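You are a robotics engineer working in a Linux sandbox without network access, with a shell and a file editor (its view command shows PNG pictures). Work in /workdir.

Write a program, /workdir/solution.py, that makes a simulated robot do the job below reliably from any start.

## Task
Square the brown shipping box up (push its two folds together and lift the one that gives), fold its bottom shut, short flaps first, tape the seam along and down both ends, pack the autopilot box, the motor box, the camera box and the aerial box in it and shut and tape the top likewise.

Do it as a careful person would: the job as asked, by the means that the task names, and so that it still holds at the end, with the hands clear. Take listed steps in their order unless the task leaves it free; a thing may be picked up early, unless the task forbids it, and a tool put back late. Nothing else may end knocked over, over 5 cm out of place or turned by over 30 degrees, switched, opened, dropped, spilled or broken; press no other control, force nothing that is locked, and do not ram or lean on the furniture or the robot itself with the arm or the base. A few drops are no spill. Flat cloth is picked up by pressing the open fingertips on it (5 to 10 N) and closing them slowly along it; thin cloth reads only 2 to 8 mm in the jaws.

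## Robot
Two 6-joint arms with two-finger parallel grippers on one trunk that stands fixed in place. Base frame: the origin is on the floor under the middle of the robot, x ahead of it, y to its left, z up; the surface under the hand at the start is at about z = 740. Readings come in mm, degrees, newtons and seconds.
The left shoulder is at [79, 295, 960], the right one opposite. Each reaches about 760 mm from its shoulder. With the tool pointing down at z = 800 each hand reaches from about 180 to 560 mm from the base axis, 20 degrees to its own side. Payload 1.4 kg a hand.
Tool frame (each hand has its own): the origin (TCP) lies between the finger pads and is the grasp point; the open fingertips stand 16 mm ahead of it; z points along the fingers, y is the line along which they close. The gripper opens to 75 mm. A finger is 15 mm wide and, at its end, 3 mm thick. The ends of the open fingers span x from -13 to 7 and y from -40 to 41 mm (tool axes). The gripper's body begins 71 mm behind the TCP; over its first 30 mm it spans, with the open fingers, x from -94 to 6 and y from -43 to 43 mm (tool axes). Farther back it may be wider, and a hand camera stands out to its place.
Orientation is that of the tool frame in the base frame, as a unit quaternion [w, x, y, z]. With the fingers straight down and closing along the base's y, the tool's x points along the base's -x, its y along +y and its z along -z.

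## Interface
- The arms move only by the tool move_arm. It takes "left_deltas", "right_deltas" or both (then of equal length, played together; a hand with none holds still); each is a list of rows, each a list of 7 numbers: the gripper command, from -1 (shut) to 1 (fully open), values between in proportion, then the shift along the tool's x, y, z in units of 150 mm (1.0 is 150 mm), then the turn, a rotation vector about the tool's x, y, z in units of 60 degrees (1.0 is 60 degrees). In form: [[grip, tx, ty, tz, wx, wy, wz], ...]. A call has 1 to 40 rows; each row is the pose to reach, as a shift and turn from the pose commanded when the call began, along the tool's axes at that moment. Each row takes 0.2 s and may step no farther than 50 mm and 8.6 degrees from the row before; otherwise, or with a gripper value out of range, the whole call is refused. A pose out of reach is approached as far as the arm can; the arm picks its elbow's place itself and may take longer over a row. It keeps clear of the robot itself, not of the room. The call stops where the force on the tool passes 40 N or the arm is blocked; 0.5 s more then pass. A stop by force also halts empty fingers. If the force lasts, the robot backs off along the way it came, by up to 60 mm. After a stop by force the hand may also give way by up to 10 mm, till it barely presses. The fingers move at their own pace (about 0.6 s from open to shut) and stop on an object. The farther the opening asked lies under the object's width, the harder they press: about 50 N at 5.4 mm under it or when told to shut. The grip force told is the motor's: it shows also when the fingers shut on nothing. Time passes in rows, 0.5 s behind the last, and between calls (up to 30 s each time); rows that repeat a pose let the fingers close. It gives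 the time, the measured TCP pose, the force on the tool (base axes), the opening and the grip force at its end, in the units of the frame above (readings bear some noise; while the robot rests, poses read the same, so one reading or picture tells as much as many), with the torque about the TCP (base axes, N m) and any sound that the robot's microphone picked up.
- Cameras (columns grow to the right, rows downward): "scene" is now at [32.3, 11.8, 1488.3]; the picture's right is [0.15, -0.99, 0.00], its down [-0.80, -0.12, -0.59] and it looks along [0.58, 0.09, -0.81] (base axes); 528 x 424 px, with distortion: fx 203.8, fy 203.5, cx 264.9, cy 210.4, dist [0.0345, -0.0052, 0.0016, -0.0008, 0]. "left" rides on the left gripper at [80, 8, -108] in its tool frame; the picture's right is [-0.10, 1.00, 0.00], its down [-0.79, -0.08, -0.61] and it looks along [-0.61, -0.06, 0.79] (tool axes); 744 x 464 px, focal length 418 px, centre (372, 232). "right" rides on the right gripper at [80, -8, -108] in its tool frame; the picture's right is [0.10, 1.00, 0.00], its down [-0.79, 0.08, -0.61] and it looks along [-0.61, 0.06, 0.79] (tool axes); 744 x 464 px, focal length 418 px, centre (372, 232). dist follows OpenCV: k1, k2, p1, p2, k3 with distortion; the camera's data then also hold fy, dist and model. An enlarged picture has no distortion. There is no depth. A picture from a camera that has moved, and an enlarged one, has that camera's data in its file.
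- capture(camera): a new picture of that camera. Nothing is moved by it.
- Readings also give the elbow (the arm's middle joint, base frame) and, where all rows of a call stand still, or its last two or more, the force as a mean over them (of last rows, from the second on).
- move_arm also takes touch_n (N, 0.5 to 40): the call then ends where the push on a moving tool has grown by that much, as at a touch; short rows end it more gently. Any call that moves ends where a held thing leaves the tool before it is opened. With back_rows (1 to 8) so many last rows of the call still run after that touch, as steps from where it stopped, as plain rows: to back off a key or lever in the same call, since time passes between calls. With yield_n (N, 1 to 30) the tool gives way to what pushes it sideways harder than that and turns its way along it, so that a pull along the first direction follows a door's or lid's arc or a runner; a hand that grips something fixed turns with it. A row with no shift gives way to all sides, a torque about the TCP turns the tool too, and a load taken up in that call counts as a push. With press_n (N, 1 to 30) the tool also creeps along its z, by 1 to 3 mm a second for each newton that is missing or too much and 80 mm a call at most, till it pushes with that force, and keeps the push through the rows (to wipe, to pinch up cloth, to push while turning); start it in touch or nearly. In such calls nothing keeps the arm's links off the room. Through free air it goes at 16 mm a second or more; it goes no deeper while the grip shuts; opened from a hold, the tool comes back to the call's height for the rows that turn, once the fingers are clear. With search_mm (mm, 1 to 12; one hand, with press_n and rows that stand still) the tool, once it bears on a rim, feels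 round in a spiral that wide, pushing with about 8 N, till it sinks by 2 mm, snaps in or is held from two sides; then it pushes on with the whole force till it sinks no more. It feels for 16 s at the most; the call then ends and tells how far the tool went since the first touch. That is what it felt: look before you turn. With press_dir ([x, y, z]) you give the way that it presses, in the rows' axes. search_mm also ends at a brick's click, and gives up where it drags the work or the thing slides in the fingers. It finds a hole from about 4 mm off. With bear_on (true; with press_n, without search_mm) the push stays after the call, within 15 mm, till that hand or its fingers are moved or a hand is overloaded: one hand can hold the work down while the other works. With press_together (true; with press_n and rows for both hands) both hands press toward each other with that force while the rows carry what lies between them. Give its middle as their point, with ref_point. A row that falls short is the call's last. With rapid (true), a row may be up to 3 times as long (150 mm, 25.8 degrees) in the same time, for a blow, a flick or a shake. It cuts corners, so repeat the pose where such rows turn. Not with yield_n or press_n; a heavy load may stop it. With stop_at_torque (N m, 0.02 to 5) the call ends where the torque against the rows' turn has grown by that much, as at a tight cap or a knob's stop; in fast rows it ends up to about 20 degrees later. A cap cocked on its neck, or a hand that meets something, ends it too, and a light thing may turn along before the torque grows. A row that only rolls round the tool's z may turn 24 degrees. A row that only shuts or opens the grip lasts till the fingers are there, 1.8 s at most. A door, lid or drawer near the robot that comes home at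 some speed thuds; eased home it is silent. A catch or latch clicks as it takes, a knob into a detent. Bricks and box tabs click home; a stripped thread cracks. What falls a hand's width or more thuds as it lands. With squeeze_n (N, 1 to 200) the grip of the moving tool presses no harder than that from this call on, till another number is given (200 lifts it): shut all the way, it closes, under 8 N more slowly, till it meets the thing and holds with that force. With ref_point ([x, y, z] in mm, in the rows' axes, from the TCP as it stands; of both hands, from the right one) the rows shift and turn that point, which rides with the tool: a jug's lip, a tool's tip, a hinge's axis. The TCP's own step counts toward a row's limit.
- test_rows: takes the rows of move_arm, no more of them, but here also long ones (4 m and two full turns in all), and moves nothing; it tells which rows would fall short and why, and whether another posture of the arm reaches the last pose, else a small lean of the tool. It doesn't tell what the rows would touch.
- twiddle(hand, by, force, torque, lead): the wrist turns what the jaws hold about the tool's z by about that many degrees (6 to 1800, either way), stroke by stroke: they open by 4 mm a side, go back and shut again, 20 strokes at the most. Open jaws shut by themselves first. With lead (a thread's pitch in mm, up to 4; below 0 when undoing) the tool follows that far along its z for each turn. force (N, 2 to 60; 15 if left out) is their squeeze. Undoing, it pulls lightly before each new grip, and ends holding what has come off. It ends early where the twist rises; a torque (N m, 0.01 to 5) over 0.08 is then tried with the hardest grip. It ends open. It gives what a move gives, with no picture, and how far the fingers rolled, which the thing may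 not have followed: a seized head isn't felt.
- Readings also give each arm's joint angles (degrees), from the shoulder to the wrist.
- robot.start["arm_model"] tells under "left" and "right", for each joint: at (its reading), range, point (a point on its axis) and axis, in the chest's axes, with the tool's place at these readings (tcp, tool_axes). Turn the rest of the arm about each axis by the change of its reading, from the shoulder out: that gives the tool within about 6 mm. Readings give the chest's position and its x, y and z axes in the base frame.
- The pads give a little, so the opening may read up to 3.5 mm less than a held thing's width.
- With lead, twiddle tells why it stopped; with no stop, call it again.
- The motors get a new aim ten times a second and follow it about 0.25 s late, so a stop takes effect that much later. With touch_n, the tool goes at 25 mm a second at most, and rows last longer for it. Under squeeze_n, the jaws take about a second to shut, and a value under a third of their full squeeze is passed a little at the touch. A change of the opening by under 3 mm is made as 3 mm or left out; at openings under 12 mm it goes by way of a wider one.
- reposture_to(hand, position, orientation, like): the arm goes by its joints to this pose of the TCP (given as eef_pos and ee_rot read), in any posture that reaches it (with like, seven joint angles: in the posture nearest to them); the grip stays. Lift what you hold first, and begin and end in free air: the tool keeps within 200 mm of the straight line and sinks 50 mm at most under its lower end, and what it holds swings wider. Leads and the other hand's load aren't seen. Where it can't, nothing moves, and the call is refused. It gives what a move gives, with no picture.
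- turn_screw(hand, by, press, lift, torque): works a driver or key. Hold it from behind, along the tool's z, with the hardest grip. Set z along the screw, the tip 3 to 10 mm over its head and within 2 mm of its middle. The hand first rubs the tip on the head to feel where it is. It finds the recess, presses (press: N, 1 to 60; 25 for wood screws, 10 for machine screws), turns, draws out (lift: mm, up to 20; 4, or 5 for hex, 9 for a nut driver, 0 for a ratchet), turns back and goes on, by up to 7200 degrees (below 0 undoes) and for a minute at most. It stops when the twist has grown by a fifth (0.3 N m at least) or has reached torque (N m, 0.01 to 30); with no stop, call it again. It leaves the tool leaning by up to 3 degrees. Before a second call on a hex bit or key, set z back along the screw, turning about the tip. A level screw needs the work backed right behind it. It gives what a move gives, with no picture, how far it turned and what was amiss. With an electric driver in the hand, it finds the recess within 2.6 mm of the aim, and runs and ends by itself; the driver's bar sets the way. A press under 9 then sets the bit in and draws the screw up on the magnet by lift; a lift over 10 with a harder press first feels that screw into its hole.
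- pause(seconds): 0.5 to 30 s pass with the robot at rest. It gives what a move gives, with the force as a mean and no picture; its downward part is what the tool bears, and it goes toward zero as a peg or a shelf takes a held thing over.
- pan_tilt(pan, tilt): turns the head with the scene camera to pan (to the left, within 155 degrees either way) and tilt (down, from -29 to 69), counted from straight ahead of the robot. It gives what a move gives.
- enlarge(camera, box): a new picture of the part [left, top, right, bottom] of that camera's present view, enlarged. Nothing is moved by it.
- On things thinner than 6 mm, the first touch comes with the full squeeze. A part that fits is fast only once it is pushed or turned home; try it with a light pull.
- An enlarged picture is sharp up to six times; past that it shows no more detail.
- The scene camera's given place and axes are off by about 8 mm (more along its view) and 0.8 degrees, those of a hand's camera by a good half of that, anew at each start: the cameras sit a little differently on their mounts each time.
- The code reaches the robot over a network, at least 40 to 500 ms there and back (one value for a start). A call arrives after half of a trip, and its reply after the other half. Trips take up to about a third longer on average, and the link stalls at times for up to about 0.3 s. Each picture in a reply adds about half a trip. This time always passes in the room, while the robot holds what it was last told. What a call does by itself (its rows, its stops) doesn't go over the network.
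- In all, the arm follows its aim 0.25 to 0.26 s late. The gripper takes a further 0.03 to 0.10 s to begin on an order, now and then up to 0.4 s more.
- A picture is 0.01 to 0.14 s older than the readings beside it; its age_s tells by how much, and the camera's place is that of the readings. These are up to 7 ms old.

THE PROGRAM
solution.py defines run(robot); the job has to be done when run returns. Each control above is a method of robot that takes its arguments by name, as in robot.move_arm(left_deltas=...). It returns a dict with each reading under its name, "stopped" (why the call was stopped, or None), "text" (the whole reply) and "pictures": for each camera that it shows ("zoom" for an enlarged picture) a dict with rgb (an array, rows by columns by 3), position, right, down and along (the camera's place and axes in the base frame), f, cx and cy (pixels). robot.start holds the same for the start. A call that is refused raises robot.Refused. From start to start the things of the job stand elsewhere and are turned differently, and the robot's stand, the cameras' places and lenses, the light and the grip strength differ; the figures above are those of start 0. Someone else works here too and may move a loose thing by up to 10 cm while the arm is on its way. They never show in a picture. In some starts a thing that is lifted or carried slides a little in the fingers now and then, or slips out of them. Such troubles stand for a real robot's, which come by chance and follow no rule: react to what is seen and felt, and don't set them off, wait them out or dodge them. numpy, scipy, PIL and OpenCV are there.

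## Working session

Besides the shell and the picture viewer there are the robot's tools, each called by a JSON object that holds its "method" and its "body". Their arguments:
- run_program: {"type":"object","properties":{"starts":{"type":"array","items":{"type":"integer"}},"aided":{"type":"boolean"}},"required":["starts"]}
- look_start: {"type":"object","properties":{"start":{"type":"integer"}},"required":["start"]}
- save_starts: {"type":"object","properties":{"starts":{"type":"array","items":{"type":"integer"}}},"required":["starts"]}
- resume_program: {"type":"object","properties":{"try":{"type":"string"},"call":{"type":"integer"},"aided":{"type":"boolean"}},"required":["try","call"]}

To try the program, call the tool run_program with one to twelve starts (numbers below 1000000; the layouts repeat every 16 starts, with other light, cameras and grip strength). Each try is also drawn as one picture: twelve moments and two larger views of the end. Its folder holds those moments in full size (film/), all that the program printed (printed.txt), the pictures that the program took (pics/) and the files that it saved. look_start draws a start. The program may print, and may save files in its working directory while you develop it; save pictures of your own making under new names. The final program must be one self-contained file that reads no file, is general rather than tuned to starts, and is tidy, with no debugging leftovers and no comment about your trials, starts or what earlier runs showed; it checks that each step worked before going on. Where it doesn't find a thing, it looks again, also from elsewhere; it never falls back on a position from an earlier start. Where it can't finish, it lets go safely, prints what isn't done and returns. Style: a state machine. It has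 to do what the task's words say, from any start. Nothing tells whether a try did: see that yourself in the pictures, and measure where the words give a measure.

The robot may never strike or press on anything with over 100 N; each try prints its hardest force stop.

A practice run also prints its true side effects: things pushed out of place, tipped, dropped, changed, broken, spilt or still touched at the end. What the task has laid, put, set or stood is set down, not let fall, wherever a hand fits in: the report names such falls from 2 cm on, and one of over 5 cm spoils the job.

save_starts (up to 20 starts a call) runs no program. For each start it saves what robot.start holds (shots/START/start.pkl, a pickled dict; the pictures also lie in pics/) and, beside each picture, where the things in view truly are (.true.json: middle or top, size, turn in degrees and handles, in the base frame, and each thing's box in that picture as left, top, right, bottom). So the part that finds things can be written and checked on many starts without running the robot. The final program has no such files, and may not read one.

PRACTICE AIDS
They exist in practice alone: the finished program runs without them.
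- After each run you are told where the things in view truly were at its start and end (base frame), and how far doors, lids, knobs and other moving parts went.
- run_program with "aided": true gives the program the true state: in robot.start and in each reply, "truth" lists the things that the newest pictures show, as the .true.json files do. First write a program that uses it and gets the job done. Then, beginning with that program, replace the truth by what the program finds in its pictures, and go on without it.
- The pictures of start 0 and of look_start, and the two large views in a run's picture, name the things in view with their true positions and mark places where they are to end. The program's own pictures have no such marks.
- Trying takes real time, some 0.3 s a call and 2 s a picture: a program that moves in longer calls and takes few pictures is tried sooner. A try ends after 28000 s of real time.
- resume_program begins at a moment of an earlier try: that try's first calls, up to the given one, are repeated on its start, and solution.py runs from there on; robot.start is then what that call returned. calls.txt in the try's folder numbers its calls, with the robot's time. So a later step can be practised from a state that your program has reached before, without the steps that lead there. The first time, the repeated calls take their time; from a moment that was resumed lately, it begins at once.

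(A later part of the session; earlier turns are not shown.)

```bash
cd /workdir; cat src/c_job.py
```

```text
# ---------------------------------------------------------------- the job

HEAD = -12, 57
WORKSPACE = corners((200, 760), (-760, 480), (TABLE,))
PARKED = {LEFT: vec(-62, -10, 110, 70, 90, 0), RIGHT: vec(-85, -10, 110, 70, 90, 0)}
ASIDE = {LEFT: vec(-25, -8, 104, 66, 90, 0), RIGHT: vec(-25, -8, 104, 66, 90, 0)}
# Where the fingertips are shown to the scene camera (x, y, z), and how (heading, tilt, roll).
SHOWN = ((420, 110, 970, -90, 40, -90), (420, 200, 830, -90, 40, -90), (330, 400, 900, -30, 60, -90),
         (510, 110, 830, -60, 60, -90), (330, 110, 900, -60, 75, -90), (420, 300, 970, -30, 90, 0),
         (330, 110, 970, -90, 60, 0), (510, 110, 900, -90, 60, 0))
STANDING = Place(418, -25, -90)
SURE, LIKELY = 0.7, 0.58
GENTLE, FIRM = 16, 200
# The jaws in the axes of the gun as it hangs in them.
HUNG = lean(0, 17) @ rz(180)
# The roller's push, how far the upright gun gives way to it, and the length of tape that one rip unwinds.
ROLLING, GIVE, RIP = 8.5, 10.0, 18.6
RIM = {'bottom': WALL + FLAP, 'top': WALL + CARD}
# Where each small box goes (along and across the big one), how the tool tilts and leans, and where along it it is held.
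PACKING = {'autopilot': (54, 39, 15, 15, -30), 'motor': (-17, -38, -2, -15, 6),
           'camera': (56, -41, 17, -15, -22), 'aerial': (-48, 45, -10, 15, 27)}


def crease(angle):
    """The moment (N mm) that holds a short flap at an angle."""
    return np.interp(angle, [0, 22, 60, 95, 160], [50, 140, 210, 220, 240])


class Stretch:
    """A way of the roller over a face of the box, counted from the middle of its top, and the gun's pitch along it."""

    def __init__(self, start, ahead, inward, length, pitches):
        self.start, self.ahead, self.inward = vec(*start), vec(*ahead), vec(*inward)
        self.length, self.pitches = length, pitches

    def spot(self, along, off=0.0):
        pitch = np.interp(along, (self.length / 2, self.length), self.pitches)
        return self.start + along * self.ahead - off * self.inward, pitch


BRINK = Stretch((85, -55, 12), (-1, 0, 0), -UP, 10, (85, 85))
FAR_WALL = Stretch((125.5, 0, -46), UP, (-1, 0, 0), 38, (85, 85))
SEAM = Stretch((103, 0, 12), (-1, 0, 0), -UP, 208, (85, 32))
NEAR_WALL = Stretch((-116, 0, -13), -UP, (1, 0, 0), 33, (32, 36))


class Grasp:
    """How the jaws sit on a small box, in that box's axes."""

    def __init__(self, item, turn, tilt, side=0.0, along=0.0):
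        self.R = lean(turn, tilt, side)
        self.width = item.form[1]
        self.point = rz(turn) @ (along, 0, max(item.form[2] - 10.0, 22.0))
        self.wide = gap(self.width + 32)

    def aim(self, place, grip):
        return Aim(place.at(*self.point), place.R @ self.R, grip)

    def holds(self, hand):
        return self.width - 10 < hand.width < self.width + 5

    def bulk(self, item):
        radius = item.form[2] / 2
        spots = corners(*((radius - size / 2, size / 2 - radius) for size in item.form[:2]), (radius,))
        return np.c_[(spots - self.point) @ self.R, np.full(len(spots), radius + 3)]


class Job:
    """The state machine: each state does one step, checks it, and names the next state."""

    def __init__(self, robot):
        self.rig = Rig(robot)
        self.left, self.right = self.hands = self.rig.hands
        self.eye = Eye(robot, self.hands)
        self.box = Thing('shipping box', 'brown', tube, (2.0, FLAP), 360)
        self.gun = Thing('tape gun', 'orange', gun, (), 360)
        self.loose = [Thing(name, colour, cuboid, size, 90 if size[0] == size[1] else 180)
                      for name, (colour, size) in ITEMS.items()]
        self.end, self.stretch = 'bottom', None
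        self.roller = self.pin = None
        self.drift = self.steer = self.yielded = self.rolled = self.ripped_at = self.rips = 0
        self.decoys = self.ground = self.station = self.packing = self.taping = self.gun_home = None
        self.held = self.grasp = self.gun_jaws = None

    # ------------------------------------------------------------ moving about and looking

    def blocks(self, *but):
        things = [t for t in [self.box, self.gun] + self.loose if t.place and t not in but and t is not self.held]
        return [thing.block() for thing in things]

    def travel(self, aims, *but):
        self.rig.travel(aims, self.blocks(*but))

    @staticmethod
    def choose(options, moves):
        """The first option whose moves (aims by hand) are well within reach, else the one that is most nearly so."""
        return max(options, key=lambda option: min(4, *(h.leeway(aim) for aims in moves(option) for h, aim in aims.items())))

    def withdraw(self, hands, postures):
        self.travel({h: h.posed(postures[h.side]) for h in hands})
        for h in hands:
            self.rig.resync(h)

    def stand_aside(self, *hands):
        self.withdraw(hands or self.hands, ASIDE)

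    def park(self, *hands):
        self.withdraw(hands or self.hands, PARKED)

    def look_for(self, thing, points, margin):
        """A picture in which the tape gun and other things whose colours would mislead are blanked out."""
        view = self.eye.look(points, margin)
        if self.gun.place and self.gun is not thing and self.gun is not self.held:
            view.hide(self.gun.solids(), 10)
        if self.decoys and thing in (self.box, self.gun):
            view.hide(self.decoys, 3)
        return view

    def glance(self, thing, loose=(), lead=-1.0, least=SURE):
        """Looks for a thing round its last place, and notes a place that suits it well, and better by `lead`."""
        last = thing.place
        view = self.look_for(thing, np.concatenate(thing.solids()), 115)
        fit = view.find(thing, [last], loose)
        if fit[0] < 0.8 or not fit[1].near(last, 20, 12):
            other = view.find(thing, self.seeds(thing, view), loose)
            fit = other if other[0] > fit[0] + 0.06 else fit
        found = fit[0] >= max(least, view.agreement(view.votes(thing.colour, view.scale(last.p)), thing.solids()) + lead)
        if found:
            self.note(thing, *fit[1:])
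        return found

    @staticmethod
    def seeds(thing, view):
        """Places from which to fit a thing: on each patch of its colour, turned every way."""
        middle = np.concatenate(thing.solids(Place(0, 0, 0))).mean(axis=0)
        spots = view.blobs(thing.colour, middle[2], 8000 if thing.colour == 'brown' else 150)[:3]
        return [Place(*spot[:2], yaw).moved(*-middle[:2]) for spot in spots for yaw in range(0, thing.period, 45)]

    @staticmethod
    def note(thing, place, form):
        last = thing.place or place
        if thing.shape is tube and form[1] == FLAP:
            if abs(wrap(place.yaw - last.yaw)) > 90:
                place, form = place.moved(0, 0, 180), (180 - form[0], FLAP)
            if form[0] > 135:
                place, form = place.moved(WIDTH * cos(form[0]), 0), (180 - form[0], FLAP)
        thing.place, thing.form = Place(place.x, place.y, last.yaw + wrap(place.yaw - last.yaw, thing.period)), form

    def search(self, thing, view, loose=()):
        """Looks for a thing in a picture of the whole table, and then closely."""
        seeds = self.seeds(thing, view)
        for least, seed in product((SURE, LIKELY), seeds[::thing.period // 45]):
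            near = [s for s in seeds if s.near(seed, 250 if thing is self.box else 120, 360)]
            self.note(thing, *view.find(thing, near, loose)[1:])
            if self.glance(thing, loose, least=least):
                return True
        return False

    def locate(self, thing, loose=()):
        """Finds a thing anew: near its last place, else all over the table with the arms out of the way."""
        if not (thing.place and self.glance(thing, loose)):
            self.park()
            if not self.search(thing, self.look_for(thing, WORKSPACE, 0), loose):
                raise Trouble('the %s is not to be seen' % thing.name)
        return thing.place

    def find_box(self, loose=()):
        self.stand_aside()
        return self.locate(self.box, loose)

    def recognise(self, *outlines):
        """Gives the shipping box that of these outlines (shape, form) which suits it best, and finds its place."""
        self.stand_aside()
        view, fits = self.look_for(self.box, np.concatenate(self.box.solids()), 150), []
        for shape, form in outlines:
            box = Thing(self.box.name, 'brown', shape, form, 360 if shape is tube else 180)
            box.place = self.box.place
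            seeds = [seed for seed in self.seeds(box, view) if abs(wrap(seed.yaw - box.place.yaw)) < 50]
            fits.append((view.find(box, seeds + [box.place]), box))
        log('   outlines', [round(f[0][0], 2) for f in fits])
        fit, self.box = max(fits, key=lambda pair: pair[0][0] - (abs(wrap(pair[0][1].yaw - pair[1].place.yaw, 180)) > 45) / 5)
        self.note(self.box, *fit[1:])
        self.locate(self.box, (8, 0) if self.box.shape is tube else ())

    def approach(self, thing, aims):
        """Takes hands next to a thing, and makes sure that it has not been moved meanwhile."""
        self.travel(aims)
        was = thing.place
        if self.glance(thing, lead=0.1) and not thing.place.near(was, 18, 8):
            raise Moved('the %s has been moved' % thing.name)
        thing.place = was

    def sight(self, item):
        """Where a small box lies, going by the camera of the left hand over it as well."""
        agreement, place, _ = self.eye.from_hand(self.left).find(item, [item.place])
        if agreement < 0.6 or not place.near(item.place, 24, 14):
            raise Moved('the %s box is no longer where it was' % item.name)
        return item.place.toward(place, 0.6)

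    def sight_held(self, item, grasp):
        """How far the small box in the left hand is off its aim, as the scene camera sees it."""
        aim = self.left.aim
        solid = aim.p + (item.solids(Place(0, 0, 0))[0] - UP * TABLE - grasp.point) @ grasp.R @ aim.R.T
        middle = Place(*solid.mean(axis=0)[:2], 0)
        held = Thing(item.name, item.colour, lambda place: [solid + place.p - middle.p])
        agreement, place, _ = self.look_for(item, solid, 70).find(held, [middle])
        log('   held', round(agreement, 2), place.p - middle.p, DEV['truth'].get(item.name + ' box', {}).get('centre', 0) - solid.mean(axis=0))
        return (place.p - middle.p) * (agreement > 0.6 and place.near(middle, 35, 360))

    def on_table(self, place, length, width):
        """The share of a rectangle that lies on bare table, or on things that will have gone."""
        spots = np.meshgrid(np.linspace(-length / 2, length / 2, 9), np.linspace(-width / 2, width / 2, 9), 0.0)
        cells = np.int32((place.all(np.reshape(spots, (3, -1)).T)[:, :2] + (0, 1000)) / 5)
        return self.ground[tuple(np.clip(cells, 0, np.array(self.ground.shape) - 1).T)].mean()

    # ------------------------------------------------------------ getting ready

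    def calibrate(self):
        """Shows the fingertips to the scene camera, to learn the errors of its place and of the arms' joints."""
        self.eye.turn(*HEAD)
        sightings = []
        unknown = [Block(Place(0, 0, 0), [corners((x, 900), (-900, 900), (TABLE, TABLE + z))]) for x, z in ((150, 62), (575, 230))]
        for x, y, z, heading, tilt, roll in SHOWN:
            self.rig.travel({h: point_aim(vec(x, y * h.side - 40, z), lean(heading * h.side, tilt) @ rz(roll * h.side))
                             for h in self.hands}, unknown)
            for h in self.hands:
                view = self.eye.look(h.point(), 130)
                pixel = view.fingertip(h)
                if pixel is not None:
                    sightings.append((view, h, h.q, pixel))
        self.eye.calibrate(sightings)
        return 'survey'

    def survey(self):
        """Finds every thing and the free table, and chooses where to work."""
        self.park()
        self.locate(self.gun)
        view = self.look_for(self.box, WORKSPACE, 0)
        for thing in [self.box] + self.loose:
            if not self.search(thing, view):
                self.locate(thing)
        self.tell_ends()
        self.gun_home = self.gun.place
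        grid = np.stack(np.meshgrid(np.arange(0, 1000, 5.0), np.arange(-1000, 1000, 5.0), TABLE, indexing='ij'), -1)[:, :, 0]
        ground = view.sample(view.any('beige'), grid) > 0.5
        things = cv2.dilate(view.cover([s for t in [self.box] + self.loose for s in t.solids()]), np.ones((9, 9), np.uint8))
        self.ground = cv2.medianBlur((ground | (view.sample(things, grid) > 0.5)).astype(np.uint8), 5)
        self.decoys = view.patches(view.any('brown', 'orange') & ~view.hidden & (things == 0))
        x = max((458, 468, 448), key=lambda x: round(self.on_table(Place(x, -125, -90), 400, 284), 2))
        self.station = Place(x, -50, -90)
        self.taping = {'bottom': Place(min(x, 460), -50, -34), 'top': Place(min(x, 460), -115, -36)}
        self.packing = max(Place(390, 15, -90), Place(398, 22, -90), key=lambda place: self.on_table(place, 227, 157))
        return 'clear'

    def tell_ends(self):
        """The slots between the flat box's upper flaps lie nearer to its left fold, which tells its ends apart."""
        view = self.eye.look(self.box.solids()[0], 20)

        def darkness(place):
            spots = np.stack(np.meshgrid(np.arange(15.0, 66), np.r_[-112:-65, 65:112], 7.0), -1)[:, :, 0]
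            light = view.sample(view.light, place.all(spots))
            return np.mean(np.median(light, axis=1) - light.min(axis=1))

        self.box.place = max(self.box.place, self.box.place.moved(WIDTH, 0, 180), key=darkness)

    # ------------------------------------------------------------ carrying the small boxes

    def lane(self):
        """The room that the shipping box and the hands round it will need."""
        steps = [self.box.place.moved(75, 0).toward(self.station.moved(75, 0), s).moved(-75, 0) for s in np.linspace(0, 1, 7)]
        work = Block(Place(0, 0, 0), [corners((150, 600), (-330, 150), (TABLE, TABLE + 250))])
        return [work] + [self.box.block(place) for place in steps]

    def packing_block(self):
        return Block(self.packing, carton(self.packing, RIM['top']))

    def fits(self, item, grasp, place, blocks):
        """Whether the left hand can come down on a small box at a place, and go up again."""
        down = grasp.aim(place, grasp.wide)
        aims = down, down.shifted(UP * 50)
        return (self.left.leeway(*aims) > 2.5 and (down.p + down.R @ LENS)[2] > TABLE + 34
                and all(np.all(self.left.room(aim, blocks)[1:] > 2) for aim in aims))

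    def grasps(self, item, place, blocks):
        """The grasps that the left hand can take on a small box, the straightest first."""
        options = product(range(0, 360, item.period), (0, 15, -15, 30, 42, 50), (0, 8, -8, 16, -16))
        for option in sorted(options, key=lambda o: abs(o[1]) / 5 + abs(o[2])):
            if self.fits(item, Grasp(item, *option), place, blocks):
                yield Grasp(item, *option)

    def packing_grasp(self, item, place, blocks):
        _, _, tilt, _, along = PACKING[item.name]
        grasps = [Grasp(item, turn, tilt, 0, along) for turn in range(0, 360, item.period)]
        return next((g for g in grasps if self.fits(item, g, place, blocks + [self.packing_block()])), None)

    def spots(self, item, keep_off):
        """Free places for a small box, with room for the fingers; first those from which it can be packed at once."""
        def outline(thing, place, finger_room):
            sizes = thing.form[0] + finger_room * 0.7, thing.form[1] + finger_room * 2
            return place.all(corners(*(np.linspace(-size / 2, size / 2, 6) for size in sizes), (1,)))

        others, second = [t for t in self.loose if t is not item], []
        blocks, margins = [t.block() for t in others], [Block(t.place, [outline(t, t.place, 33)]) for t in others]
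        places = [Place(x, y, yaw) for x in range(280, 640, 10) for y in range(200, 420, 15) for yaw in (-90, 0)]
        for place in sorted(places, key=lambda p: p.x + abs(p.y - 265) / 2 + (p.yaw + 90) / 6):
            bare, wide = outline(item, place, 0), outline(item, place, 33)
            if (all(block.distance(bare).min() > 20 for block in keep_off) and all(m.distance(bare).min() > 0 for m in margins)
                    and all(block.distance(wide).min() > 0 for block in blocks)
                    and self.on_table(place, item.form[0] + 36, item.form[1] + 36) == 1):
                if self.packing_grasp(item, place, blocks):
                    yield place
                else:
                    second.append(place)
        yield from (place for place in second[::5] if next(self.grasps(item, place, blocks + [self.packing_block()]), None))

    def shift(self, item, keep_off):
        """Carries a small box to a free place. Tells whether there was a way."""
        blocks, spots = self.blocks(item), self.spots(item, keep_off)
        places = []
        for count in (6, 400):
            places += [spot.moved(0, 0, turn) for spot in islice(spots, count) for turn in range(0, 360, item.period)]
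            for grasp, place in product(islice(self.grasps(item, item.place, blocks), 6), places):
                if self.fits(item, grasp, place, blocks):
                    self.pick(item, grasp)
                    self.put(item, grasp, place)
                    return True
        return False

    def fetch(self, item):
        """Drags a small box under a fingertip to where it can be grasped. Tells whether there was a way."""
        h, rig, blocks, top = self.left, self.rig, self.blocks(item), item.form[2]

        def tip(place, share, z, press=0.0, pull=0.0):
            point = place.at(0, 0, top + z) + way * share - 6 * unit(way)
            return point_aim(point, lean(h.azimuth(point), tilt) @ rz(roll), SHUT, pull * unit(way) - UP * press)

        for length, turn in product((70, 110), (0, 25, -25, 50, -50, 90, -90, 135, -135, 180)):
            way = rz(h.azimuth(item.place.p) + turn) @ (-length, 0, 0)
            path = [Place(*(item.place.p + way * share)[:2], item.place.yaw) for share in (0.25, 0.5, 0.75, 1)]
            outlines = np.concatenate([item.solids(place)[0] for place in path])
            if (all(block.distance(outlines).min() > 6 for block in blocks) and self.on_table(path[-1], 110, 110) > 0.9
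                    and next(self.grasps(item, path[-1], blocks), None)):
                for tilt, roll in product((10, 25, 40, 50, 58), (0, -90)):
                    aims = [tip(item.place, share, z) for share in (0, 1) for z in (0, 40)]
                    if h.leeway(*aims) > 4 and all(np.all(h.room(aim, blocks) > 8) for aim in aims):
                        self.travel({h: aims[1]})
                        rig.settle(h, tries=1)
                        place = self.sight(item)
                        rig.do({h: tip(place, 0, 14)}, Leg({h: tip(place, 0, -4, 1.5)}, step=5))
                        level = h.point()[2] - TABLE - top
                        rig.do({h: tip(place, 0, level, 4)}, Leg({h: tip(place, 1, level, 4, 1.5)}, step=12),
                               Leg({h: tip(place, 1, level)}, rows=2), {h: tip(place, 1, 40)})
                        item.place = path[-1]
                        return True
        return False

    def pick(self, item, grasp):
        h, rig = self.left, self.rig
        self.travel({h: grasp.aim(item.place, grasp.wide).shifted(UP * 50)})
        rig.settle(h, tries=1)
        down = grasp.aim(self.sight(item), grasp.wide)
        rig.do({h: down.shifted(UP * 36)}, Leg({h: down}, step=12))
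        rig.settle(h, tries=2)
        if h.error()[2] < 9:
            rig.do(Leg({h: Aim(grip=SHUT)}, rows=6), squeeze_n=GENTLE)
        if not grasp.holds(h):
            rig.do(Leg({h: Aim(grip=1.0)}, rows=3), {h: down.shifted(UP * 50, 1.0)}, squeeze_n=FIRM)
            raise Trouble('the %s box was missed' % item.name)
        self.held, self.grasp = item, grasp
        h.bear(1.2, bulk=grasp.bulk(item))
        rig.do(Leg({h: down.shifted(UP * 50, SHUT)}, step=20))

    def put(self, item, grasp, place):
        h, rig = self.left, self.rig
        down = grasp.aim(place, SHUT)
        self.travel({h: down.shifted(UP * 50)})
        rig.do(Leg({h: down.shifted(UP * 10)}, step=16), Leg({h: down.shifted(-UP * 2)}, step=6))
        h.bear()
        item.place, self.held = place, None
        rig.do(Leg({h: Aim(grip=gap(grasp.width + 24))}, rows=3), Leg({h: Aim(down.p + UP * 50)}, step=25), squeeze_n=FIRM)

    def clear(self):
        """Takes the small boxes that are in the way to the left of the table."""
        lane = self.lane()
        self.park(self.left)
        for item in self.loose:
            self.locate(item)
        in_way = [item for item in self.loose
                  if min(block.distance(item.solids()[0]).min() for block in lane) < 12
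                  or not next(self.grasps(item, item.place, [self.packing_block()]), None)]
        if not in_way:
            return 'drag'
        in_way.sort(key=lambda item: -item.place.y)
        if not (any(self.shift(item, lane) for item in in_way) or any(self.fetch(item) for item in in_way)):
            raise Trouble('the %s box cannot be moved out of the way' % in_way[0].name)
        return 'clear'

    # ------------------------------------------------------------ squaring the box up

    def drag(self):
        """Slides the flat box to the station under the fingertips, stroke by stroke."""
        place = self.find_box()
        if place.near(self.station, 11, 3):
            return 'square'
        start, goal = place.moved(75, 0), self.station.moved(75, 0)
        end = start.toward(goal, min(1.0, 48 / max(abs(wrap(goal.yaw - start.yaw)), 1)))
        holds = self.drag_holds(start, end)
        if not holds:
            end = Place(*start.toward(goal, 0.7).p[:2], start.yaw)
            holds = self.drag_holds(start, end, alone=True)
        if not holds:
            raise Trouble('the flat box is out of reach')

        def tips(share, height, press=0.0, pull=0.0):
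            aims = {}
            for h, (spot, tilt) in holds.items():
                tip, way = start.toward(end, share).at(*spot, height), end.at(*spot, 0) - start.at(*spot, 0)
                push = pull * way / max(np.linalg.norm(way), 12) - UP * press
                aims[h] = point_aim(tip, lean(h.azimuth(tip), tilt), SHUT, push)
            return aims

        self.approach(self.box, tips(0, 45))
        self.rig.do(tips(0, 22), Leg(tips(0, 7), step=5), Leg(tips(0, 7, 5), rows=3),
                    *(Leg(tips(share, 7, 5, 3), step=16) for share in (0.15, 0.4, 0.7, 1)), Leg(tips(1, 7, 5, 3), rows=2),
                    Leg(tips(1, 7, 5), rows=1), Leg(tips(1, 10), rows=2), tips(1, 50))
        self.box.place = end.moved(-75, 0)
        return 'drag'

    def drag_holds(self, start, end, alone=False):
        """Where on the flat box, and how tilted, the fingers are to press."""
        def holds(h, spots):
            for spot in spots:
                tips = [place.at(*spot, z) for place in (start, end) for z in (7, 50)]
                tilts = [t for t in (5, 15, 25, 35, 43) if h.leeway(*(point_aim(p, lean(h.azimuth(p), t)) for p in tips)) > 4]
                if tilts:
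                    yield spot, tilts[0], vec(tips[0][1], tips[2][1])

        if alone:
            options = [{h: hold[:2]} for h in self.hands for hold in holds(h, [(0, 0), (40, 0), (-40, 0)])]
            return min(options, key=lambda o: sum(tilt + abs(spot[0]) for spot, tilt in o.values()), default=None)
        spots = list(product((-140, -80, 0, 80, 140), (-90, 0, 90)))
        pairs = [(a, b) for a, b in product(holds(self.left, spots), holds(self.right, spots)) if min(a[2] - b[2]) > 150]
        best = min(pairs, key=lambda p: p[0][1] + p[1][1] + np.linalg.norm(np.add(p[0][0], p[1][0])) / 4, default=None)
        return best and {self.left: best[0][:2], self.right: best[1][:2]}

    def raising(self, place, shear, force, across_box=0.0):
        """The right fingertip's aim as it pushes the lying box's right wall up to an angle."""
        along, across = vec(cos(shear), 0, sin(shear)), vec(-sin(shear), 0, cos(shear))
        if shear <= 90:
            tip, push = WIDTH * along + (4, 0, -np.interp(shear, [10, 90], [4, 18])), vec(-force, 0, 0)
        else:
            tip, push = 130 * along - 4 * across, force * across
        R = place.R @ ry(np.interp(shear, [30, 100], [-3, 10])) @ rz(90) @ DOWN
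        return point_aim(place.at(*tip + (113, across_box, 0)), R, SHUT, place.R @ push)

    def square(self):
        """Pushes the flat box's two folds together and lifts the right one, till its walls stand."""
        left, right, rig = self.left, self.right, self.rig
        place = self.box.place.moved(0, -4)
        tool = {left: place.R @ ry(-33) @ rz(90) @ DOWN, right: place.R @ ry(-3) @ rz(90) @ DOWN}
        level = {left: 0.0, right: 0.0}

        def tip(h, u, z, push=(0, 0, 0)):
            return point_aim(place.at(u, 0, z + level[h]), tool[h], SHUT, place.R @ push)

        def squeeze(force, z):
            return Leg({left: tip(left, -113, 0, (0.7 * force, 0, -6 - 0.3 * force)),
                        right: tip(right, 263, z, (-force, 0, 0))}, step=12)

        def arc(shear, force):
            return Leg({left: tip(left, -113, 0, (0.7 * force, 0, -min(6, 2 + force) - 0.3 * force)),
                        right: self.raising(place, shear, force)}, step=15)

        self.approach(self.box, {left: tip(left, -127, 40), right: tip(right, 284, 40)})
        rig.do({left: tip(left, -127, 14), right: tip(right, 284, 14)})
        rig.settle(left, right)
        rig.do(Leg({left: tip(left, -127, -3, (0, 0, -6)), right: tip(right, 284, -3, (0, 0, -5))}, step=4))
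        level.update({h: np.clip(h.point()[2] - TABLE, -10, 10) for h in self.hands})
        place = place.moved(place.local(left.point())[0] + 113, 0)
        rig.do({right: tip(right, 296, 6)}, Leg({right: tip(right, 263, 4, (-2, 0, 0))}, step=8), squeeze(4, 3), squeeze(8, 2))
        flat = np.linalg.norm(left.point() - right.point())
        rig.do(squeeze(12, 16))
        for lift in (16, 24):
            rig.do(squeeze(26, lift), Leg(squeeze(26, lift + 3).aims, rows=2))
            rig.do(arc(14, 16), arc(22, 12))
            if np.linalg.norm(left.point() - right.point()) < flat - 3.5:
                rig.do(arc(35, 8), arc(55, 5), arc(75, 3), arc(90, 2), arc(98, 2))
                rig.wait(3)
                rig.do(arc(75, 0), arc(55, 0), arc(35, 0))
                break
        rig.do(Leg({h: h.aim.shifted(0) for h in self.hands}, rows=2),
               {left: tip(left, -140, 60), right: right.aim.shifted(place.R @ (30, 0, 20))})
        self.box.place, self.box.form = place.moved(0, 4), (45.0, FLAP)
        return 'check_square'

    def check_square(self):
        self.recognise(*((tube, (shear, FLAP)) for shear in (2.0, 25.0, 45.0, 70.0, 90.0)))
        shear = self.box.form[0]
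        if shear < 14:
            self.box.form = (2.0, FLAP)
            return 'drag'
        return 'overbend' if shear < 84 else 'stand'

    def overbend(self):
        """Pins the box by a flap and bends its walls far over, so that they spring back to square."""
        left, right, rig = self.left, self.right, self.rig
        place, shear = self.box.place, self.box.form[0]
        tool = lean(place.yaw + 75, 47) @ rz(78)

        def pin(v, z, force=0.0):
            return {left: point_aim(place.at(5, v, z), tool, SHUT, -UP * force)}

        def push(angle, force, step):
            return Leg({right: self.raising(place, angle, force, -25)}, step=step)

        self.approach(self.box, {**pin(-140, 50), right: push(shear, 0, 0).aims[right].shifted(place.R @ (28, 0, 0))})
        rig.do(pin(-105, 18))
        rig.settle(left, right)
        rig.do(Leg(pin(-105, -4, 2), step=5))
        level = left.point()[2] - TABLE
        rig.do(pin(-105, level, 9))
        for _ in range(2 if shear < 70 else 1):
            rig.do(*(push(angle, 2, 15) for angle in np.linspace(shear, 130, 5)), push(140, 6, 10))
            rig.wait(4)
            snap()
            rig.do(*(push(angle, 0, 22) for angle in (120, 100, 75)))
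            shear = 80
        rig.do(Leg(pin(-105, level + 3), rows=2), pin(-115, 24),
               {**pin(-150, 50), right: right.aim.shifted(place.R @ (25, 0, 15))})
        self.box.form = (88.0, FLAP)
        return 'check_square'
```

```bash
cd /workdir; cat src/d_job.py src/e_main.py
```

```text
    # ------------------------------------------------------------ turning the box over

    def stand(self):
        """Pinches both near short flaps of the lying box and turns it a quarter over, so that they point up."""
        rig, foot, skew = self.rig, WALL / 2 + self.box.form[1], 58 * cos(self.box.form[0])
        lying = self.box.place.moved(0, max(0.0, 445 - self.box.place.x))

        def pinch(angle, pitch, grip=SHUT, lift=0.0):
            place = lying.moved(skew, 0).toward(STANDING, angle / 90)
            turn = rz(place.yaw + 90) @ ry(angle)
            middle = place.at(0, 0, foot * sin(angle) + 77 * cos(angle) + lift)
            return {h: Aim(middle + turn @ (-108, 111 * h.side, -13), turn @ lean(0, 90 - pitch), grip) for h in self.hands}

        def entering(v, inward, heading, pitch, up=0.0):
            return {h: point_aim(lying.at(skew - h.side * (111 - inward), v, 57 + up),
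                                 lean(lying.yaw + 90 - heading * h.side, 90 - pitch), gap(50), at=TIP - (0, 25 * h.side, 0))
                    for h in self.hands}

        self.approach(self.box, entering(-139, -45, 45, 38, 25))
        rig.do(entering(-139, -10, 45, 35))
        rig.settle(*self.hands)
        rig.do(Leg(entering(-139, 17, 45, 35), step=20), Leg(entering(-120, 22, 32, 30), step=15),
               Leg(entering(-110, 24, 20, 27), step=15), Leg(pinch(0, 27, gap(50)), step=12))
        rig.settle(*self.hands, tries=1)
        rig.do(Leg(pinch(0, 27), rows=4))
        if not all(1.0 < h.width < 9 for h in self.hands):
            raise Trouble('a short flap was missed')
        half = self.choose((45, 42, 39, 36), lambda angle: [pinch(angle, 27, lift=3)])
        pitch = self.choose((-12, -15, -18, -21), lambda pitch: [pinch(90, pitch, lift=9), pinch(half, pitch, lift=3)])
        rig.do(*(pinch(angle, 27, lift=3) for angle in (15, 30, half)))
        for h in self.hands:
            rig.do(Leg({h: pinch(half, 27, gap(14), 3)[h]}, rows=3), {h: pinch(half, pitch, gap(14), 3)[h]})
            rig.settle(h, tries=1)
            rig.do(Leg({h: Aim(grip=SHUT)}, rows=3))
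        rig.do(*(pinch(angle, pitch, lift=9) for angle in (60, 75, 90)))
        rig.settle(*self.hands, tries=1)
        rig.do(Leg(pinch(90, pitch, lift=-1), step=5), Leg(pinch(90, pitch, gap(30), -1), rows=3),
               {h: aim.back(50) for h, aim in pinch(90, pitch, gap(30)).items()})
        return 'check_stand'

    def check_stand(self):
        """Tells whether the box stands or still lies."""
        self.recognise((carton, (RIM[self.end], 0.0, 0.0, 0.0)), (tube, self.box.form))
        if self.box.shape is tube:
            return 'check_square' if self.end == 'bottom' else 'stand'
        return 'short_flaps' if self.end == 'bottom' else 'pack'

    def turn(self):
        """Turns the shut box between two fingertips till both hands reach its end walls."""
        start = self.find_box()
        if abs(start.yaw + 90) < 37:
            return 'turn_over'
        goal = Place(start.x, start.y, max(start.yaw - 45, -63))

        def tips(share, off, up=0.0):
            place = start.toward(goal, share)
            return {self.left: point_aim(place.at(45, 81 + off, 152 + up), lean(place.yaw, 60, -14)),
                    self.right: point_aim(place.at(-80, -81 - off, 152 + up), lean(place.yaw + 90, 40))}

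        self.approach(self.box, tips(0, 24, 50))
        self.rig.do(tips(0, 20), *(Leg(tips(share, 0), step=12) for share in (0, 0.3, 0.6, 1)), tips(1, 0),
                    tips(1, 20), tips(1, 24, 50))
        self.box.place = goal
        return 'turn'

    def turn_over(self):
        """Lifts the shut box by two fingertips, lets it swing round them, and rolls it on till it stands open end up."""
        rig, start = self.rig, self.box.place.moved(0, -58)
        edge = Place(378, self.packing.y, -90)

        def pins(place, z, force, wide=0.0, down=0.0):
            aims = {}
            for h in self.hands:
                inward = place.R[:, 0] * h.side
                R = place.R @ rx(20 + h.side * np.clip(-90 - place.yaw, -35, 35) / 1.9) @ ry(-33 * h.side) @ rz(90) @ DOWN
                aims[h] = point_aim(place.at(0, 0, z) - inward * (113 + wide), R, SHUT, (inward + UP * 0.05) * force - UP * down)
            return aims

        def rolling(angle):
            return Leg(pins(edge.moved(0, 157 * cos(angle)), 157 * sin(angle), 8, down=1.6 * (angle > 50)), step=12)

        hanging, end = edge.moved(0, -23), self.packing.moved(0, 58)
        self.approach(self.box, pins(start, 150, 0, 28))
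        rig.do(pins(start, 89, 0, 18))
        rig.settle(*self.hands)
        rig.do(Leg(pins(start, 88, 0), step=10), Leg(pins(start, 88, 8), rows=3))
        if abs(np.linalg.norm(self.left.point() - self.right.point()) - 226) > 28:
            raise Trouble('the fingertips do not hold the box')
        rig.do(*(Leg(pins(start.toward(hanging, share), z, 8), step=10) for share, z in ((0.1, 130), (0.3, 160), (0.5, 178), (1, 178))))
        snap('hang')
        rig.do(*(rolling(angle) for angle in (98, 85)))
        snap('roll')
        rig.do(*(rolling(angle) for angle in (72, 59, 46, 33)), Leg(pins(end, 89, 8), step=15), pins(end, 89, 8))
        rig.do(Leg(pins(end, 89, 0), rows=2), Leg(pins(end, 95, 0, 35), step=15))
        self.box.place = self.packing
        return 'check_over'

    def check_over(self):
        """The box has been turned over if it stands and its taped end no longer shows."""
        self.box.form = (RIM['bottom'], 90.0, 90.0, 90.0)
        self.recognise((carton, self.box.form), (tube, (90.0, CARD)))
        if self.box.shape is carton and self.tape_seen() > 0.5:
            return 'turn'
        self.end = 'top'
        if self.box.shape is tube:
            return 'stand'
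        self.box.form = (RIM['top'], 0.0, 0.0, 0.0)
        return 'pack'

    def on_flap(self, place, side, angle, spot, tilt, grip, press=0.0):
        """The left jaws across a long flap that is turned in by an angle, at a spot along it and off its hinge."""
        turn = place.R @ rx(side * angle)
        point = place.at(0, 75 * side, self.box.form[0] - 0.5) + turn @ (spot[0], 0, spot[1])
        return Aim(point, turn @ lean(0, tilt), grip, -UP * press)

    def slide(self, goal):
        """Slides and turns the standing box by its right long flap."""
        h, rig, start = self.left, self.rig, self.box.place

        def pinch(tilt, share, grip, up=0.0):
            return {h: self.on_flap(start.toward(goal, share), -1, self.box.form[2], (-30, 56 + up), tilt, grip)}

        tilt = self.choose((40, 46, 52, 58, 34), lambda tilt: [pinch(tilt, s, SHUT, up) for s in (0, 1) for up in (0, 72)])
        pinch = partial(pinch, tilt)
        self.approach(self.box, pinch(0, gap(50), 62))
        rig.do(Leg(pinch(0, gap(50)), step=20))
        rig.settle(h, tries=2)
        rig.do(Leg(pinch(0, SHUT), rows=4), *(Leg(pinch(share, SHUT, 2), step=15) for share in (0.3, 0.6, 1)), pinch(1, SHUT))
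        rig.settle(h, tries=2)
        rig.do(Leg(pinch(1, gap(46)), rows=3), pinch(1, gap(46), 72))
        self.box.place = goal

    def swivel(self):
        """Brings the box to where both hands can work along its seam."""
        if self.box.form[2] > 80:
            return 'hold'
        if self.find_box().near(self.taping[self.end], 16, 6):
            return 'long_flaps'
        self.slide(self.taping[self.end])
        return 'swivel'

    # ------------------------------------------------------------ folding the flaps

    def short_flaps(self):
        """Pushes both short flaps in at once, far enough that they stay down."""
        rig, place, rim = self.rig, self.find_box((0, 15, 0, 0)), self.box.form[0]
        most, home = (152, STANDING) if self.end == 'bottom' else (145, self.packing)
        if not place.near(home, 42, 14):
            self.slide(home)
            return 'short_flaps'

        def push(angle, share=1.0, off=3.0, radius=59.0):
            aims = {}
            for h in self.hands:
                inward = place.R[:, 0] * h.side
                along, across = inward * sin(angle) + UP * cos(angle), inward * cos(angle) - UP * sin(angle)
                tip = place.at(0, 23, rim - 4) - inward * 108 + along * radius - across * off
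                R = lean(bearing(inward), np.interp(angle, [0, 90, 135, 160], [50, 33, 20, 14]), 15 * h.side)
                aims[h] = point_aim(tip, R, SHUT, across * share * crease(angle) / radius)
            return aims

        self.approach(self.box, push(0, 0, 50, 62))
        rig.do(push(0, 0, 18))
        rig.settle(*self.hands)
        for angle in (0, 18, 36, 54, 72, 92, 112, 133, most):
            rig.do(Leg(push(angle), step=12))
            following = all(np.linalg.norm(h.error()) < 23 for h in self.hands)
            if not following:
                break
            for h in self.hands:
                h.correct(0.4, 2.5)
        else:
            rig.wait(4)
        snap()
        for h in self.hands:
            h.bias = np.zeros(6)
        rig.do(*(push(a, share) for a, share in ((120, 0.5), (90, 0), (50, 0)) if a < angle), push(15, 0, 20, 85))
        self.box.form = (rim, 0.6 * angle, 0.0, 0.0)
        if not following:
            raise Trouble('a short flap does not follow the finger')
        return 'ready_gun' if self.end == 'bottom' else 'swivel'

    def long_flaps(self):
        """Pinches each long flap at its near end and creases it, bearing down so that the box does not tip."""
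        h, rig = self.left, self.rig

        def tilted(tilt, angle, grip, back=0.0, press=0.0):
            aim = self.on_flap(self.box.place, side, angle, (-104, 51), tilt, grip, press)
            return {h: aim.back(back) if back else aim}

        for index, side, tilts in ((2, -1, range(72, 53, -2)), (3, 1, range(80, 57, -2))):
            rest = self.box.form[index]
            ends = (rest, SHUT, 46), (42, SHUT, 46), (74, SHUT)
            pinch = partial(tilted, self.choose(tilts, lambda tilt: [tilted(tilt, *end) for end in ends]))
            self.approach(self.box, pinch(rest, gap(48), 46))
            rig.do(Leg(pinch(rest, gap(48)), step=20))
            rig.settle(h, tries=2)
            rig.do(Leg(pinch(rest, SHUT), rows=4))
            if not 1.0 < h.width < 9:
                raise Trouble('a long flap was missed')
            rig.do(*(pinch(angle, SHUT, press=8) for angle in np.linspace(rest, 74, 4)))
            rig.wait(4)
            snap()
            creased = h.width > 1.0 and h.error()[2] < 28
            rig.do(pinch(42, SHUT, press=6), Leg(pinch(42, SHUT), rows=2), Leg(pinch(42, gap(19)), rows=3), pinch(42, gap(19), 46))
            self.box.form = self.box.form[:index] + (42.0 if creased else 20.0,) + self.box.form[index + 1:]
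            if not creased:
                raise Trouble('a long flap was not creased')
        return 'hold'

    def hold(self):
        """Presses both long flaps shut under the spread fingers of the left hand."""
        h, rig, place, rim = self.left, self.rig, self.find_box(), self.box.form[0]
        if self.box.form[2] > 80 and self.tape_seen() < 0.25:
            self.box.form = (rim, 90.0, 50.0, 50.0)
            place = self.find_box()

        def press(z, opening, force):
            return {h: point_aim(place.at(-56, 0, rim + 1.5 + z), lean(place.yaw, 40), gap(opening), -UP * force)}

        self.approach(self.box, press(90, 75, 0))
        rig.do(press(55, 75, 0))
        rig.settle(h)
        rig.do(Leg(press(38, 75, 5), step=10), Leg(press(24, 58, 12), step=7), Leg(press(3, 46, 18), step=7),
               Leg(press(3, 46, 18), rows=3))
        if abs(h.error()[2]) > 14:
            raise Trouble('the long flaps do not shut')
        self.box.form = (rim, 90.0, 90.0, 90.0)
        self.glance(self.box)
        return 'tape'

    # ------------------------------------------------------------ the tape gun

    def gun_grasp(self, taping):
        """The jaws on the handle, in the gun's axes: turned for taping, or as it can be taken where it first lies."""
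        if taping:
            return lean(0, 12) @ rz(180)
        home = self.gun_home
        reaches = [tilt for tilt in (25, 31) if self.right.leeway(Aim(home.at(*HANDLE + UP * 75), lean(home.yaw, tilt))) > 8]
        return lean(0, min(reaches + [37]))

    def gun_aim(self, place, grip):
        return Aim(place.at(*HANDLE + UP * GUN_MIDDLE), place.R @ self.gun_jaws, grip)

    def take_gun(self, taping):
        h, rig, axes = self.right, self.rig, self.gun_grasp(taping)
        self.park(h)
        self.gun_jaws = axes
        down = self.gun_aim(self.locate(self.gun), gap(60))
        self.approach(self.gun, {h: down.back(60)})
        rig.settle(h)
        rig.do(Leg({h: down}, step=18))
        rig.settle(h, tries=2)
        if h.error()[2] < 9:
            rig.do(Leg({h: Aim(grip=SHUT)}, rows=4))
        if not 16 < h.width < 28:
            rig.do(Leg({h: Aim(grip=gap(60))}, rows=3), {h: down.back(60)})
            raise Trouble('the tape gun was missed')
        parts = vec([*ROLL, 50], [*ROLLER, 20], [105, -30, 0, 30], [-140, -17, 0, 20], [-95, -17, 0, 20])
        h.bear(5.5, vec(55, 17, 0) @ axes, np.c_[(parts[:, :3] - HANDLE) @ axes, parts[:, 3]])
        self.held = self.gun
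        rig.do(Leg({h: down.shifted(UP * 40, SHUT)}, rows=3))

    def leave_gun(self, place):
        h, rig = self.right, self.rig
        down = self.gun_aim(place, SHUT)
        self.travel({h: down.shifted(UP * 40)})
        rig.settle(h, tries=1)
        rig.do(Leg({h: down}, step=8))
        h.bear()
        self.gun.place, self.held = place, None
        rig.do(Leg({h: down}, rows=2), Leg({h: Aim(grip=gap(60))}, rows=3), {h: down.back(70, gap(60))})
        self.stand_aside(h)

    def gun_rest(self):
        """Where the gun waits, turned so that it can be taken for taping."""
        return Place(460, -480, 55).moved(*-HANDLE[:2])

    def ready_gun(self):
        self.park(self.right)
        if self.locate(self.gun).near(self.gun_rest(), 40, 14):
            return 'swivel'
        self.take_gun(False)
        self.leave_gun(self.gun_rest())
        return 'ready_gun'

    def stow_gun(self):
        self.park(self.right)
        if self.locate(self.gun).near(self.gun_home, 25, 12):
            return 'finish'
        self.take_gun(False)
        self.leave_gun(self.gun_home)
        return 'stow_gun'

    # ------------------------------------------------------------ taping

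    def roller_aim(self, spot, pitch, push=(0, 0, 0)):
        """The gun's roller at a spot, counted from the middle of the box's top, the gun pitched down by an angle."""
        place = self.box.place
        point = place.at(*spot + vec(0, self.drift + self.steer, self.box.form[0] + 1.5))
        aim = point_aim(point, place.R @ ry(pitch) @ rx(90) @ HUNG, SHUT, place.R @ push, self.roller)
        return {self.right: aim, **self.pinning(push[0])}

    def pinning(self, against=0.0):
        """The aim of the left fingertip, if it pins the box against a push of the roller."""
        return {self.left: self.pin.shifted(0, push=self.box.place.R @ (-0.55 * against, 0, -11))} if self.pin else {}

    def eased(self, h):
        return Leg({**self.pinning(), h: h.aim.shifted(0)}, rows=2)

    def lateness(self, stretch):
        """How much later than thought the roller meets the box. That tells how the gun sits in the hand."""
        h, inward = self.right, self.box.place.R @ stretch.inward
        late = h.error() @ inward
        self.roller, self.yielded = self.roller - h.R.T @ inward * late, self.yielded + late
        if abs(self.yielded) > 45:
            raise Trouble('the roller does not find the box')
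        return late

    def progress(self, stretch):
        spot = self.box.place.local(self.right.point(self.roller)) - UP * (self.box.form[0] + 1.5)
        return (spot - stretch.start) @ stretch.ahead

    def press_roller(self, stretch, along, *before, force=ROLLING):
        """Presses the roller on a spot of a stretch, and tells whether the tape was heard to take."""
        if not self.rig.go(*before, self.roller_aim(*stretch.spot(along), force * stretch.inward)):
            raise Trouble('the tape gun is held up')
        self.rolled = along
        return 'rip' in self.rig.heard

    def set_roller(self, stretch, along):
        """Lifts the roller and presses it on again."""
        h, self.steer = self.right, 0.0
        lifted = h.aim.shifted(-14 * self.box.place.R @ stretch.inward)
        return self.press_roller(stretch, along, self.eased(h), {h: lifted}, Leg(self.roller_aim(*stretch.spot(along, 14)), rows=2),
                                 Leg(self.roller_aim(*stretch.spot(along)), step=8))

    def land(self, stretch):
        """Sets the roller on the start of a stretch, feeling where the box is while the push grows."""
        self.stretch, self.rips, self.ripped_at, self.steer, self.yielded = stretch, 0, -2.0, 0.0, 0.0
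        self.rig.do(self.eased(self.right), self.roller_aim(*stretch.spot(0, 22)))
        self.rig.settle(self.right, tries=2)
        for force in (3, 5.5, ROLLING, ROLLING, ROLLING):
            touch = [Leg(self.roller_aim(*stretch.spot(0)), step=8)] if force == 3 else []
            self.rips += self.press_roller(stretch, 0, *touch, force=force)
            if abs(self.lateness(stretch)) < 4 and force == ROLLING:
                return

    def seek(self, stretch, along):
        """Sets the roller down beside its line till the tape takes, and then nearer to the middle of the tape's bed."""
        first = self.drift
        for k, drift in enumerate((0, 8, 16, -8, 24, -16, 32, -24, 40)[0 if self.rips else 1:]):
            self.drift, spot = first + drift, min(along + k, stretch.length - 3)
            if self.set_roller(stretch, spot):
                self.drift += 11 * np.sign(drift)
                self.rips, self.ripped_at = self.rips + 1 + (drift and self.set_roller(stretch, spot)), spot - 2
                return
            if self.right.error() @ self.box.place.R @ stretch.inward > 14:
                break
        self.drift = first
        raise Trouble('the tape does not take')

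    def roll(self, stretch, rips):
        """Rolls on along a stretch till so many rips of the unwinding tape have been heard on it, or its last one."""
        while self.rips < rips and self.ripped_at < stretch.length - RIP:
            due = min(self.ripped_at + RIP + 8, stretch.length)
            if not self.rips or self.progress(stretch) > due:
                self.seek(stretch, due - 2 if self.rips else 0)
            elif self.rolled > self.progress(stretch) + 38:
                raise Trouble('the roller is stuck')
            else:
                if self.press_roller(stretch, self.rolled + 5):
                    self.rips, self.ripped_at = self.rips + 1, self.progress(stretch)
                error = self.right.error() @ self.box.place.R
                if error @ stretch.inward > 12:
                    return
                self.steer = np.clip(self.steer - 0.3 * (self.steer + error[1]), -12, 12)
                self.lateness(stretch)

    def tape(self):
        """Takes the gun, feels with it for the top of the box, and tapes up the far wall."""
        self.take_gun(True)
        self.roller, self.drift = (ROLLER - HANDLE) @ HUNG, -5.0
        self.travel(self.roller_aim(*BRINK.spot(0, 45)))
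        self.land(BRINK)
        self.rig.do(self.eased(self.right), self.roller_aim(*BRINK.spot(0, 26)), self.roller_aim((152, 0, 30), 85))
        self.rig.snaps = 0
        self.land(FAR_WALL)
        self.drift += 7 * bool(self.rips)
        self.roll(FAR_WALL, 3)
        self.roller = self.roller + GIVE * self.right.R.T @ self.box.place.R @ FAR_WALL.inward
        self.rig.do(self.eased(self.right), self.roller_aim((138, 0, -4), 85), self.roller_aim((132, 0, 34), 85))
        return 'tape_seam'

    def tape_seam(self):
        """Tapes along the seam; the left hand lets go once the tape holds the flaps."""
        left, place = self.left, self.box.place
        self.land(SEAM)
        self.roll(SEAM, 5)
        self.rig.do(self.eased(left), {left: left.aim.shifted(place.R @ (-45, 25, 25))},
                    {left: left.aim.shifted(place.R @ (-125, 135, 75), SHUT)})
        self.stand_aside(left)
        self.roll(SEAM, 12)
        return 'tape_end'

    def tape_end(self):
        """Pins the box, tapes down the near wall, and tips the gun till its blade cuts the tape."""
        left, right, rig, place = self.left, self.right, self.rig, self.box.place
        pin = point_aim(place.at(-30, 38, self.box.form[0] + 1.5), lean(place.yaw - 68, 55) @ rz(-45))
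        rig.do(self.eased(right), {right: right.aim.shifted(place.R @ (-10, 0, 16))}, self.roller_aim((-148, 0, 26), 32),
               self.roller_aim(*NEAR_WALL.spot(0, 32)))
        self.travel({left: pin.shifted(UP * 30)})
        rig.settle(left, tries=1)
        self.pin = pin
        rig.do(Leg({left: pin}, step=10), self.pinning())
        self.land(NEAR_WALL)
        self.roll(NEAR_WALL, 3)
        snap('near')
        whole, spot = not rig.snaps, NEAR_WALL.spot(self.progress(NEAR_WALL) + 3)[0]
        for pitch in (45, 52, 58):
            if not rig.snaps:
                rig.do(self.roller_aim(spot, pitch, (4, 0, 0)))
        rig.do(self.eased(right), self.roller_aim(spot + (-32, 0, 5), 42))
        self.pin = None
        rig.do(Leg({left: pin}, rows=3), {left: pin.shifted(UP * 30)})
        self.stand_aside(left)
        rig.do(self.roller_aim((-152, 0, 45), 50))
        self.stretch = None
        self.leave_gun(self.gun_rest())
        self.find_box()
        if not whole or self.tape_seen() < 0.95:
            raise Trouble('the tape is not whole')
        return 'turn' if self.end == 'bottom' else 'stow_gun'

    def tape_seen(self):
        """The share of the seam that shows the tape's colour."""
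        view = self.look_for(self.box, self.box.solids()[0], 40)
        spots = np.stack(np.meshgrid(np.arange(-100.0, 101, 4), np.arange(-10.0, 11, 4), self.box.form[0] + CARD), -1)[:, :, 0]
        shares = view.sample(view.any('orange'), self.box.place.all(spots)).mean(axis=0)
        log('   taped', ''.join(str(int(s * 9)) for s in shares))
        return np.mean(shares > 0.4)

    # ------------------------------------------------------------ packing

    def pack(self):
        """Puts the next small box in."""
        if not self.loose:
            return 'short_flaps'
        h, rig, item = self.left, self.rig, self.loose[0]
        self.park(h)
        place = self.locate(self.box)
        if not place.near(self.packing, 24, 7):
            self.slide(self.packing)
            return 'pack'
        grasp = self.packing_grasp(item, self.locate(item), self.blocks(item))
        if not grasp:
            if not (self.shift(item, [self.box.block()]) or self.fetch(item)):
                raise Trouble('the %s box cannot be reached' % item.name)
            return 'pack'
        self.pick(item, grasp)
        u, v, tilt, side, along = PACKING[item.name]

        def over(share, up):
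            turn = place.R @ rx(side * share)
            middle = place.at(u - 8 * np.sign(u) * (1 - share), v * share, 2 * CARD + up + item.form[1] / 2 * abs(sin(side * share)))
            return Aim(middle - shift + turn @ (along, 0, grasp.point[2]), turn @ lean(0, max(tilt, (up - 140) / 3)), SHUT)

        shift = np.zeros(3)
        self.approach(self.box, {h: over(0.3, 195)})
        rig.settle(h)
        shift = self.sight_held(item, grasp)
        way = [over(0.3, 188), over(0.45, 125), over(1, 58)]
        try:
            rig.do(*(Leg({h: aim}, step=18) for aim in way))
            rig.settle(h, tries=1)
            rig.do(Leg({h: over(1, 14)}, step=12), Leg({h: over(1, -3)}, step=6))
            snap('in', ['left'])
            if not grasp.holds(h) or h.error()[2] > 18:
                raise Trouble('the %s box does not get to the floor' % item.name)
        except Trouble:
            self.relax()
            rig.go(*(Leg({h: aim}, step=15) for aim in way[::-1] if aim.p[2] > h.aim.p[2] or aim is way[0]))
            raise
        h.bear()
        self.held, wide = None, gap(grasp.width + 9)
        self.loose.remove(item)
        rig.do(Leg({h: Aim(grip=wide)}, rows=3), Leg({h: over(1, 42).shifted(0, wide)}, step=12),
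               Leg({h: over(0.4, 110).shifted(0, gap(20))}, step=20), {h: over(0.3, 190).shifted(0, gap(20))}, squeeze_n=FIRM)
        snap('out', ['left'])
        log('   items', {k[:3]: (np.round(place.local(vec(*t['centre']))), round(wrap(t['yaw'] - place.yaw, 180))) for k, t in DEV['truth'].items() if k.endswith(' box') and abs(t['centre'][1]) < 150})
        return 'pack'

    def finish(self):
        """Takes the hands clear, and makes sure that the tape still holds."""
        self.park()
        self.locate(self.box)
        return None if self.tape_seen() > 0.9 else 'ready_gun'

    # ------------------------------------------------------------ running

    def relax(self):
        """Has both hands stop pushing, and stay where they are."""
        for h in self.hands:
            h.aim, h.bias = Aim(h.p, h.R, h.aim.grip), np.zeros(6)
        self.rig.go(Leg({h: h.aim for h in self.hands}, rows=3))

    def draw_back(self, h, *ways):
        """Shifts a hand by the first of these ways that it can go."""
        for way in ways:
            if h.leeway(h.aim.shifted(way / 2), h.aim.shifted(way)) > min(h.leeway(h.aim), 0.0):
                self.rig.go(Leg({h: h.aim.shifted(way)}, step=20))
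                return

    def let_go(self):
        """Frees both hands gently, draws them back, and puts down what they hold."""
        self.pin = None
        self.relax()
        holder = self.held and (self.right if self.held is self.gun else self.left)
        if holder and holder.width < 12:
            holder.bear()
            holder = self.held = None
        for h in self.hands:
            if h is holder:
                out = -30 * self.box.place.R @ self.stretch.inward if self.stretch else UP * 30
                self.draw_back(h, out, UP * 20)
            elif h.point()[2] < TABLE + 290 and h.point()[0] > 190:
                if h.width > 1.0 and h.aim.grip == SHUT:
                    self.rig.go(Leg({h: Aim(grip=gap(h.width + 22))}, rows=3), squeeze_n=FIRM)
                back = -50 * h.aim.R[:, 2]
                self.draw_back(h, back + UP * 15, back, UP * 50, back / 2)
        self.stretch = None
        if self.held is self.gun:
            self.stand_aside(self.left)
            self.leave_gun(self.gun.place)
        elif self.held:
            self.put(self.held, self.grasp, self.held.place)

    def run(self, state='calibrate'):
        visits, troubles, free = Counter(), 0, True
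        while state and troubles < MOST_TROUBLES and visits[state, self.end] < MOST_VISITS:
            visits[state, self.end] += 1
            try:
                if not free:
                    self.let_go()
                    free = True
                state = getattr(self, state)()
            except (Trouble, self.rig.robot.Refused) as trouble:
                print('%s: %s' % (state, trouble))
                state = AFTER_TROUBLE.get(state, state) if free else state
                free, troubles = False, troubles + 1
        if state:
            self.give_up(state)

    def give_up(self, state):
        steps = [step for step, (end, states) in enumerate(STEPS.values()) if state in states and end in (None, self.end)]
        print('not done: ' + ', '.join(list(STEPS)[min(steps, default=0):]))
        try:
            self.let_go()
            self.park()
        except (Trouble, self.rig.robot.Refused) as trouble:
            print('the hands are not clear: %s' % trouble)


MOST_TROUBLES, MOST_VISITS = 20, 16
AFTER_TROUBLE = {'square': 'check_square', 'overbend': 'check_square', 'stand': 'check_stand', 'long_flaps': 'swivel',
                 'hold': 'swivel', 'tape': 'hold', 'tape_seam': 'hold', 'tape_end': 'hold', 'turn_over': 'check_over'}
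SHUTTING, TAPING = ('short_flaps', 'ready_gun', 'swivel', 'long_flaps'), ('hold', 'tape', 'tape_seam', 'tape_end')
STEPS = {'square the box up': (None, ()), 'shut its bottom': ('bottom', ('stand', 'check_stand') + SHUTTING),
         'tape its bottom': ('bottom', TAPING), 'pack the small boxes': (None, ('turn', 'turn_over', 'check_over', 'pack')),
         'shut its top': ('top', SHUTTING), 'tape its top': ('top', TAPING),
         'put the tape gun back': (None, ('stow_gun', 'finish'))}


def run(robot):
    Job(robot).run()
```

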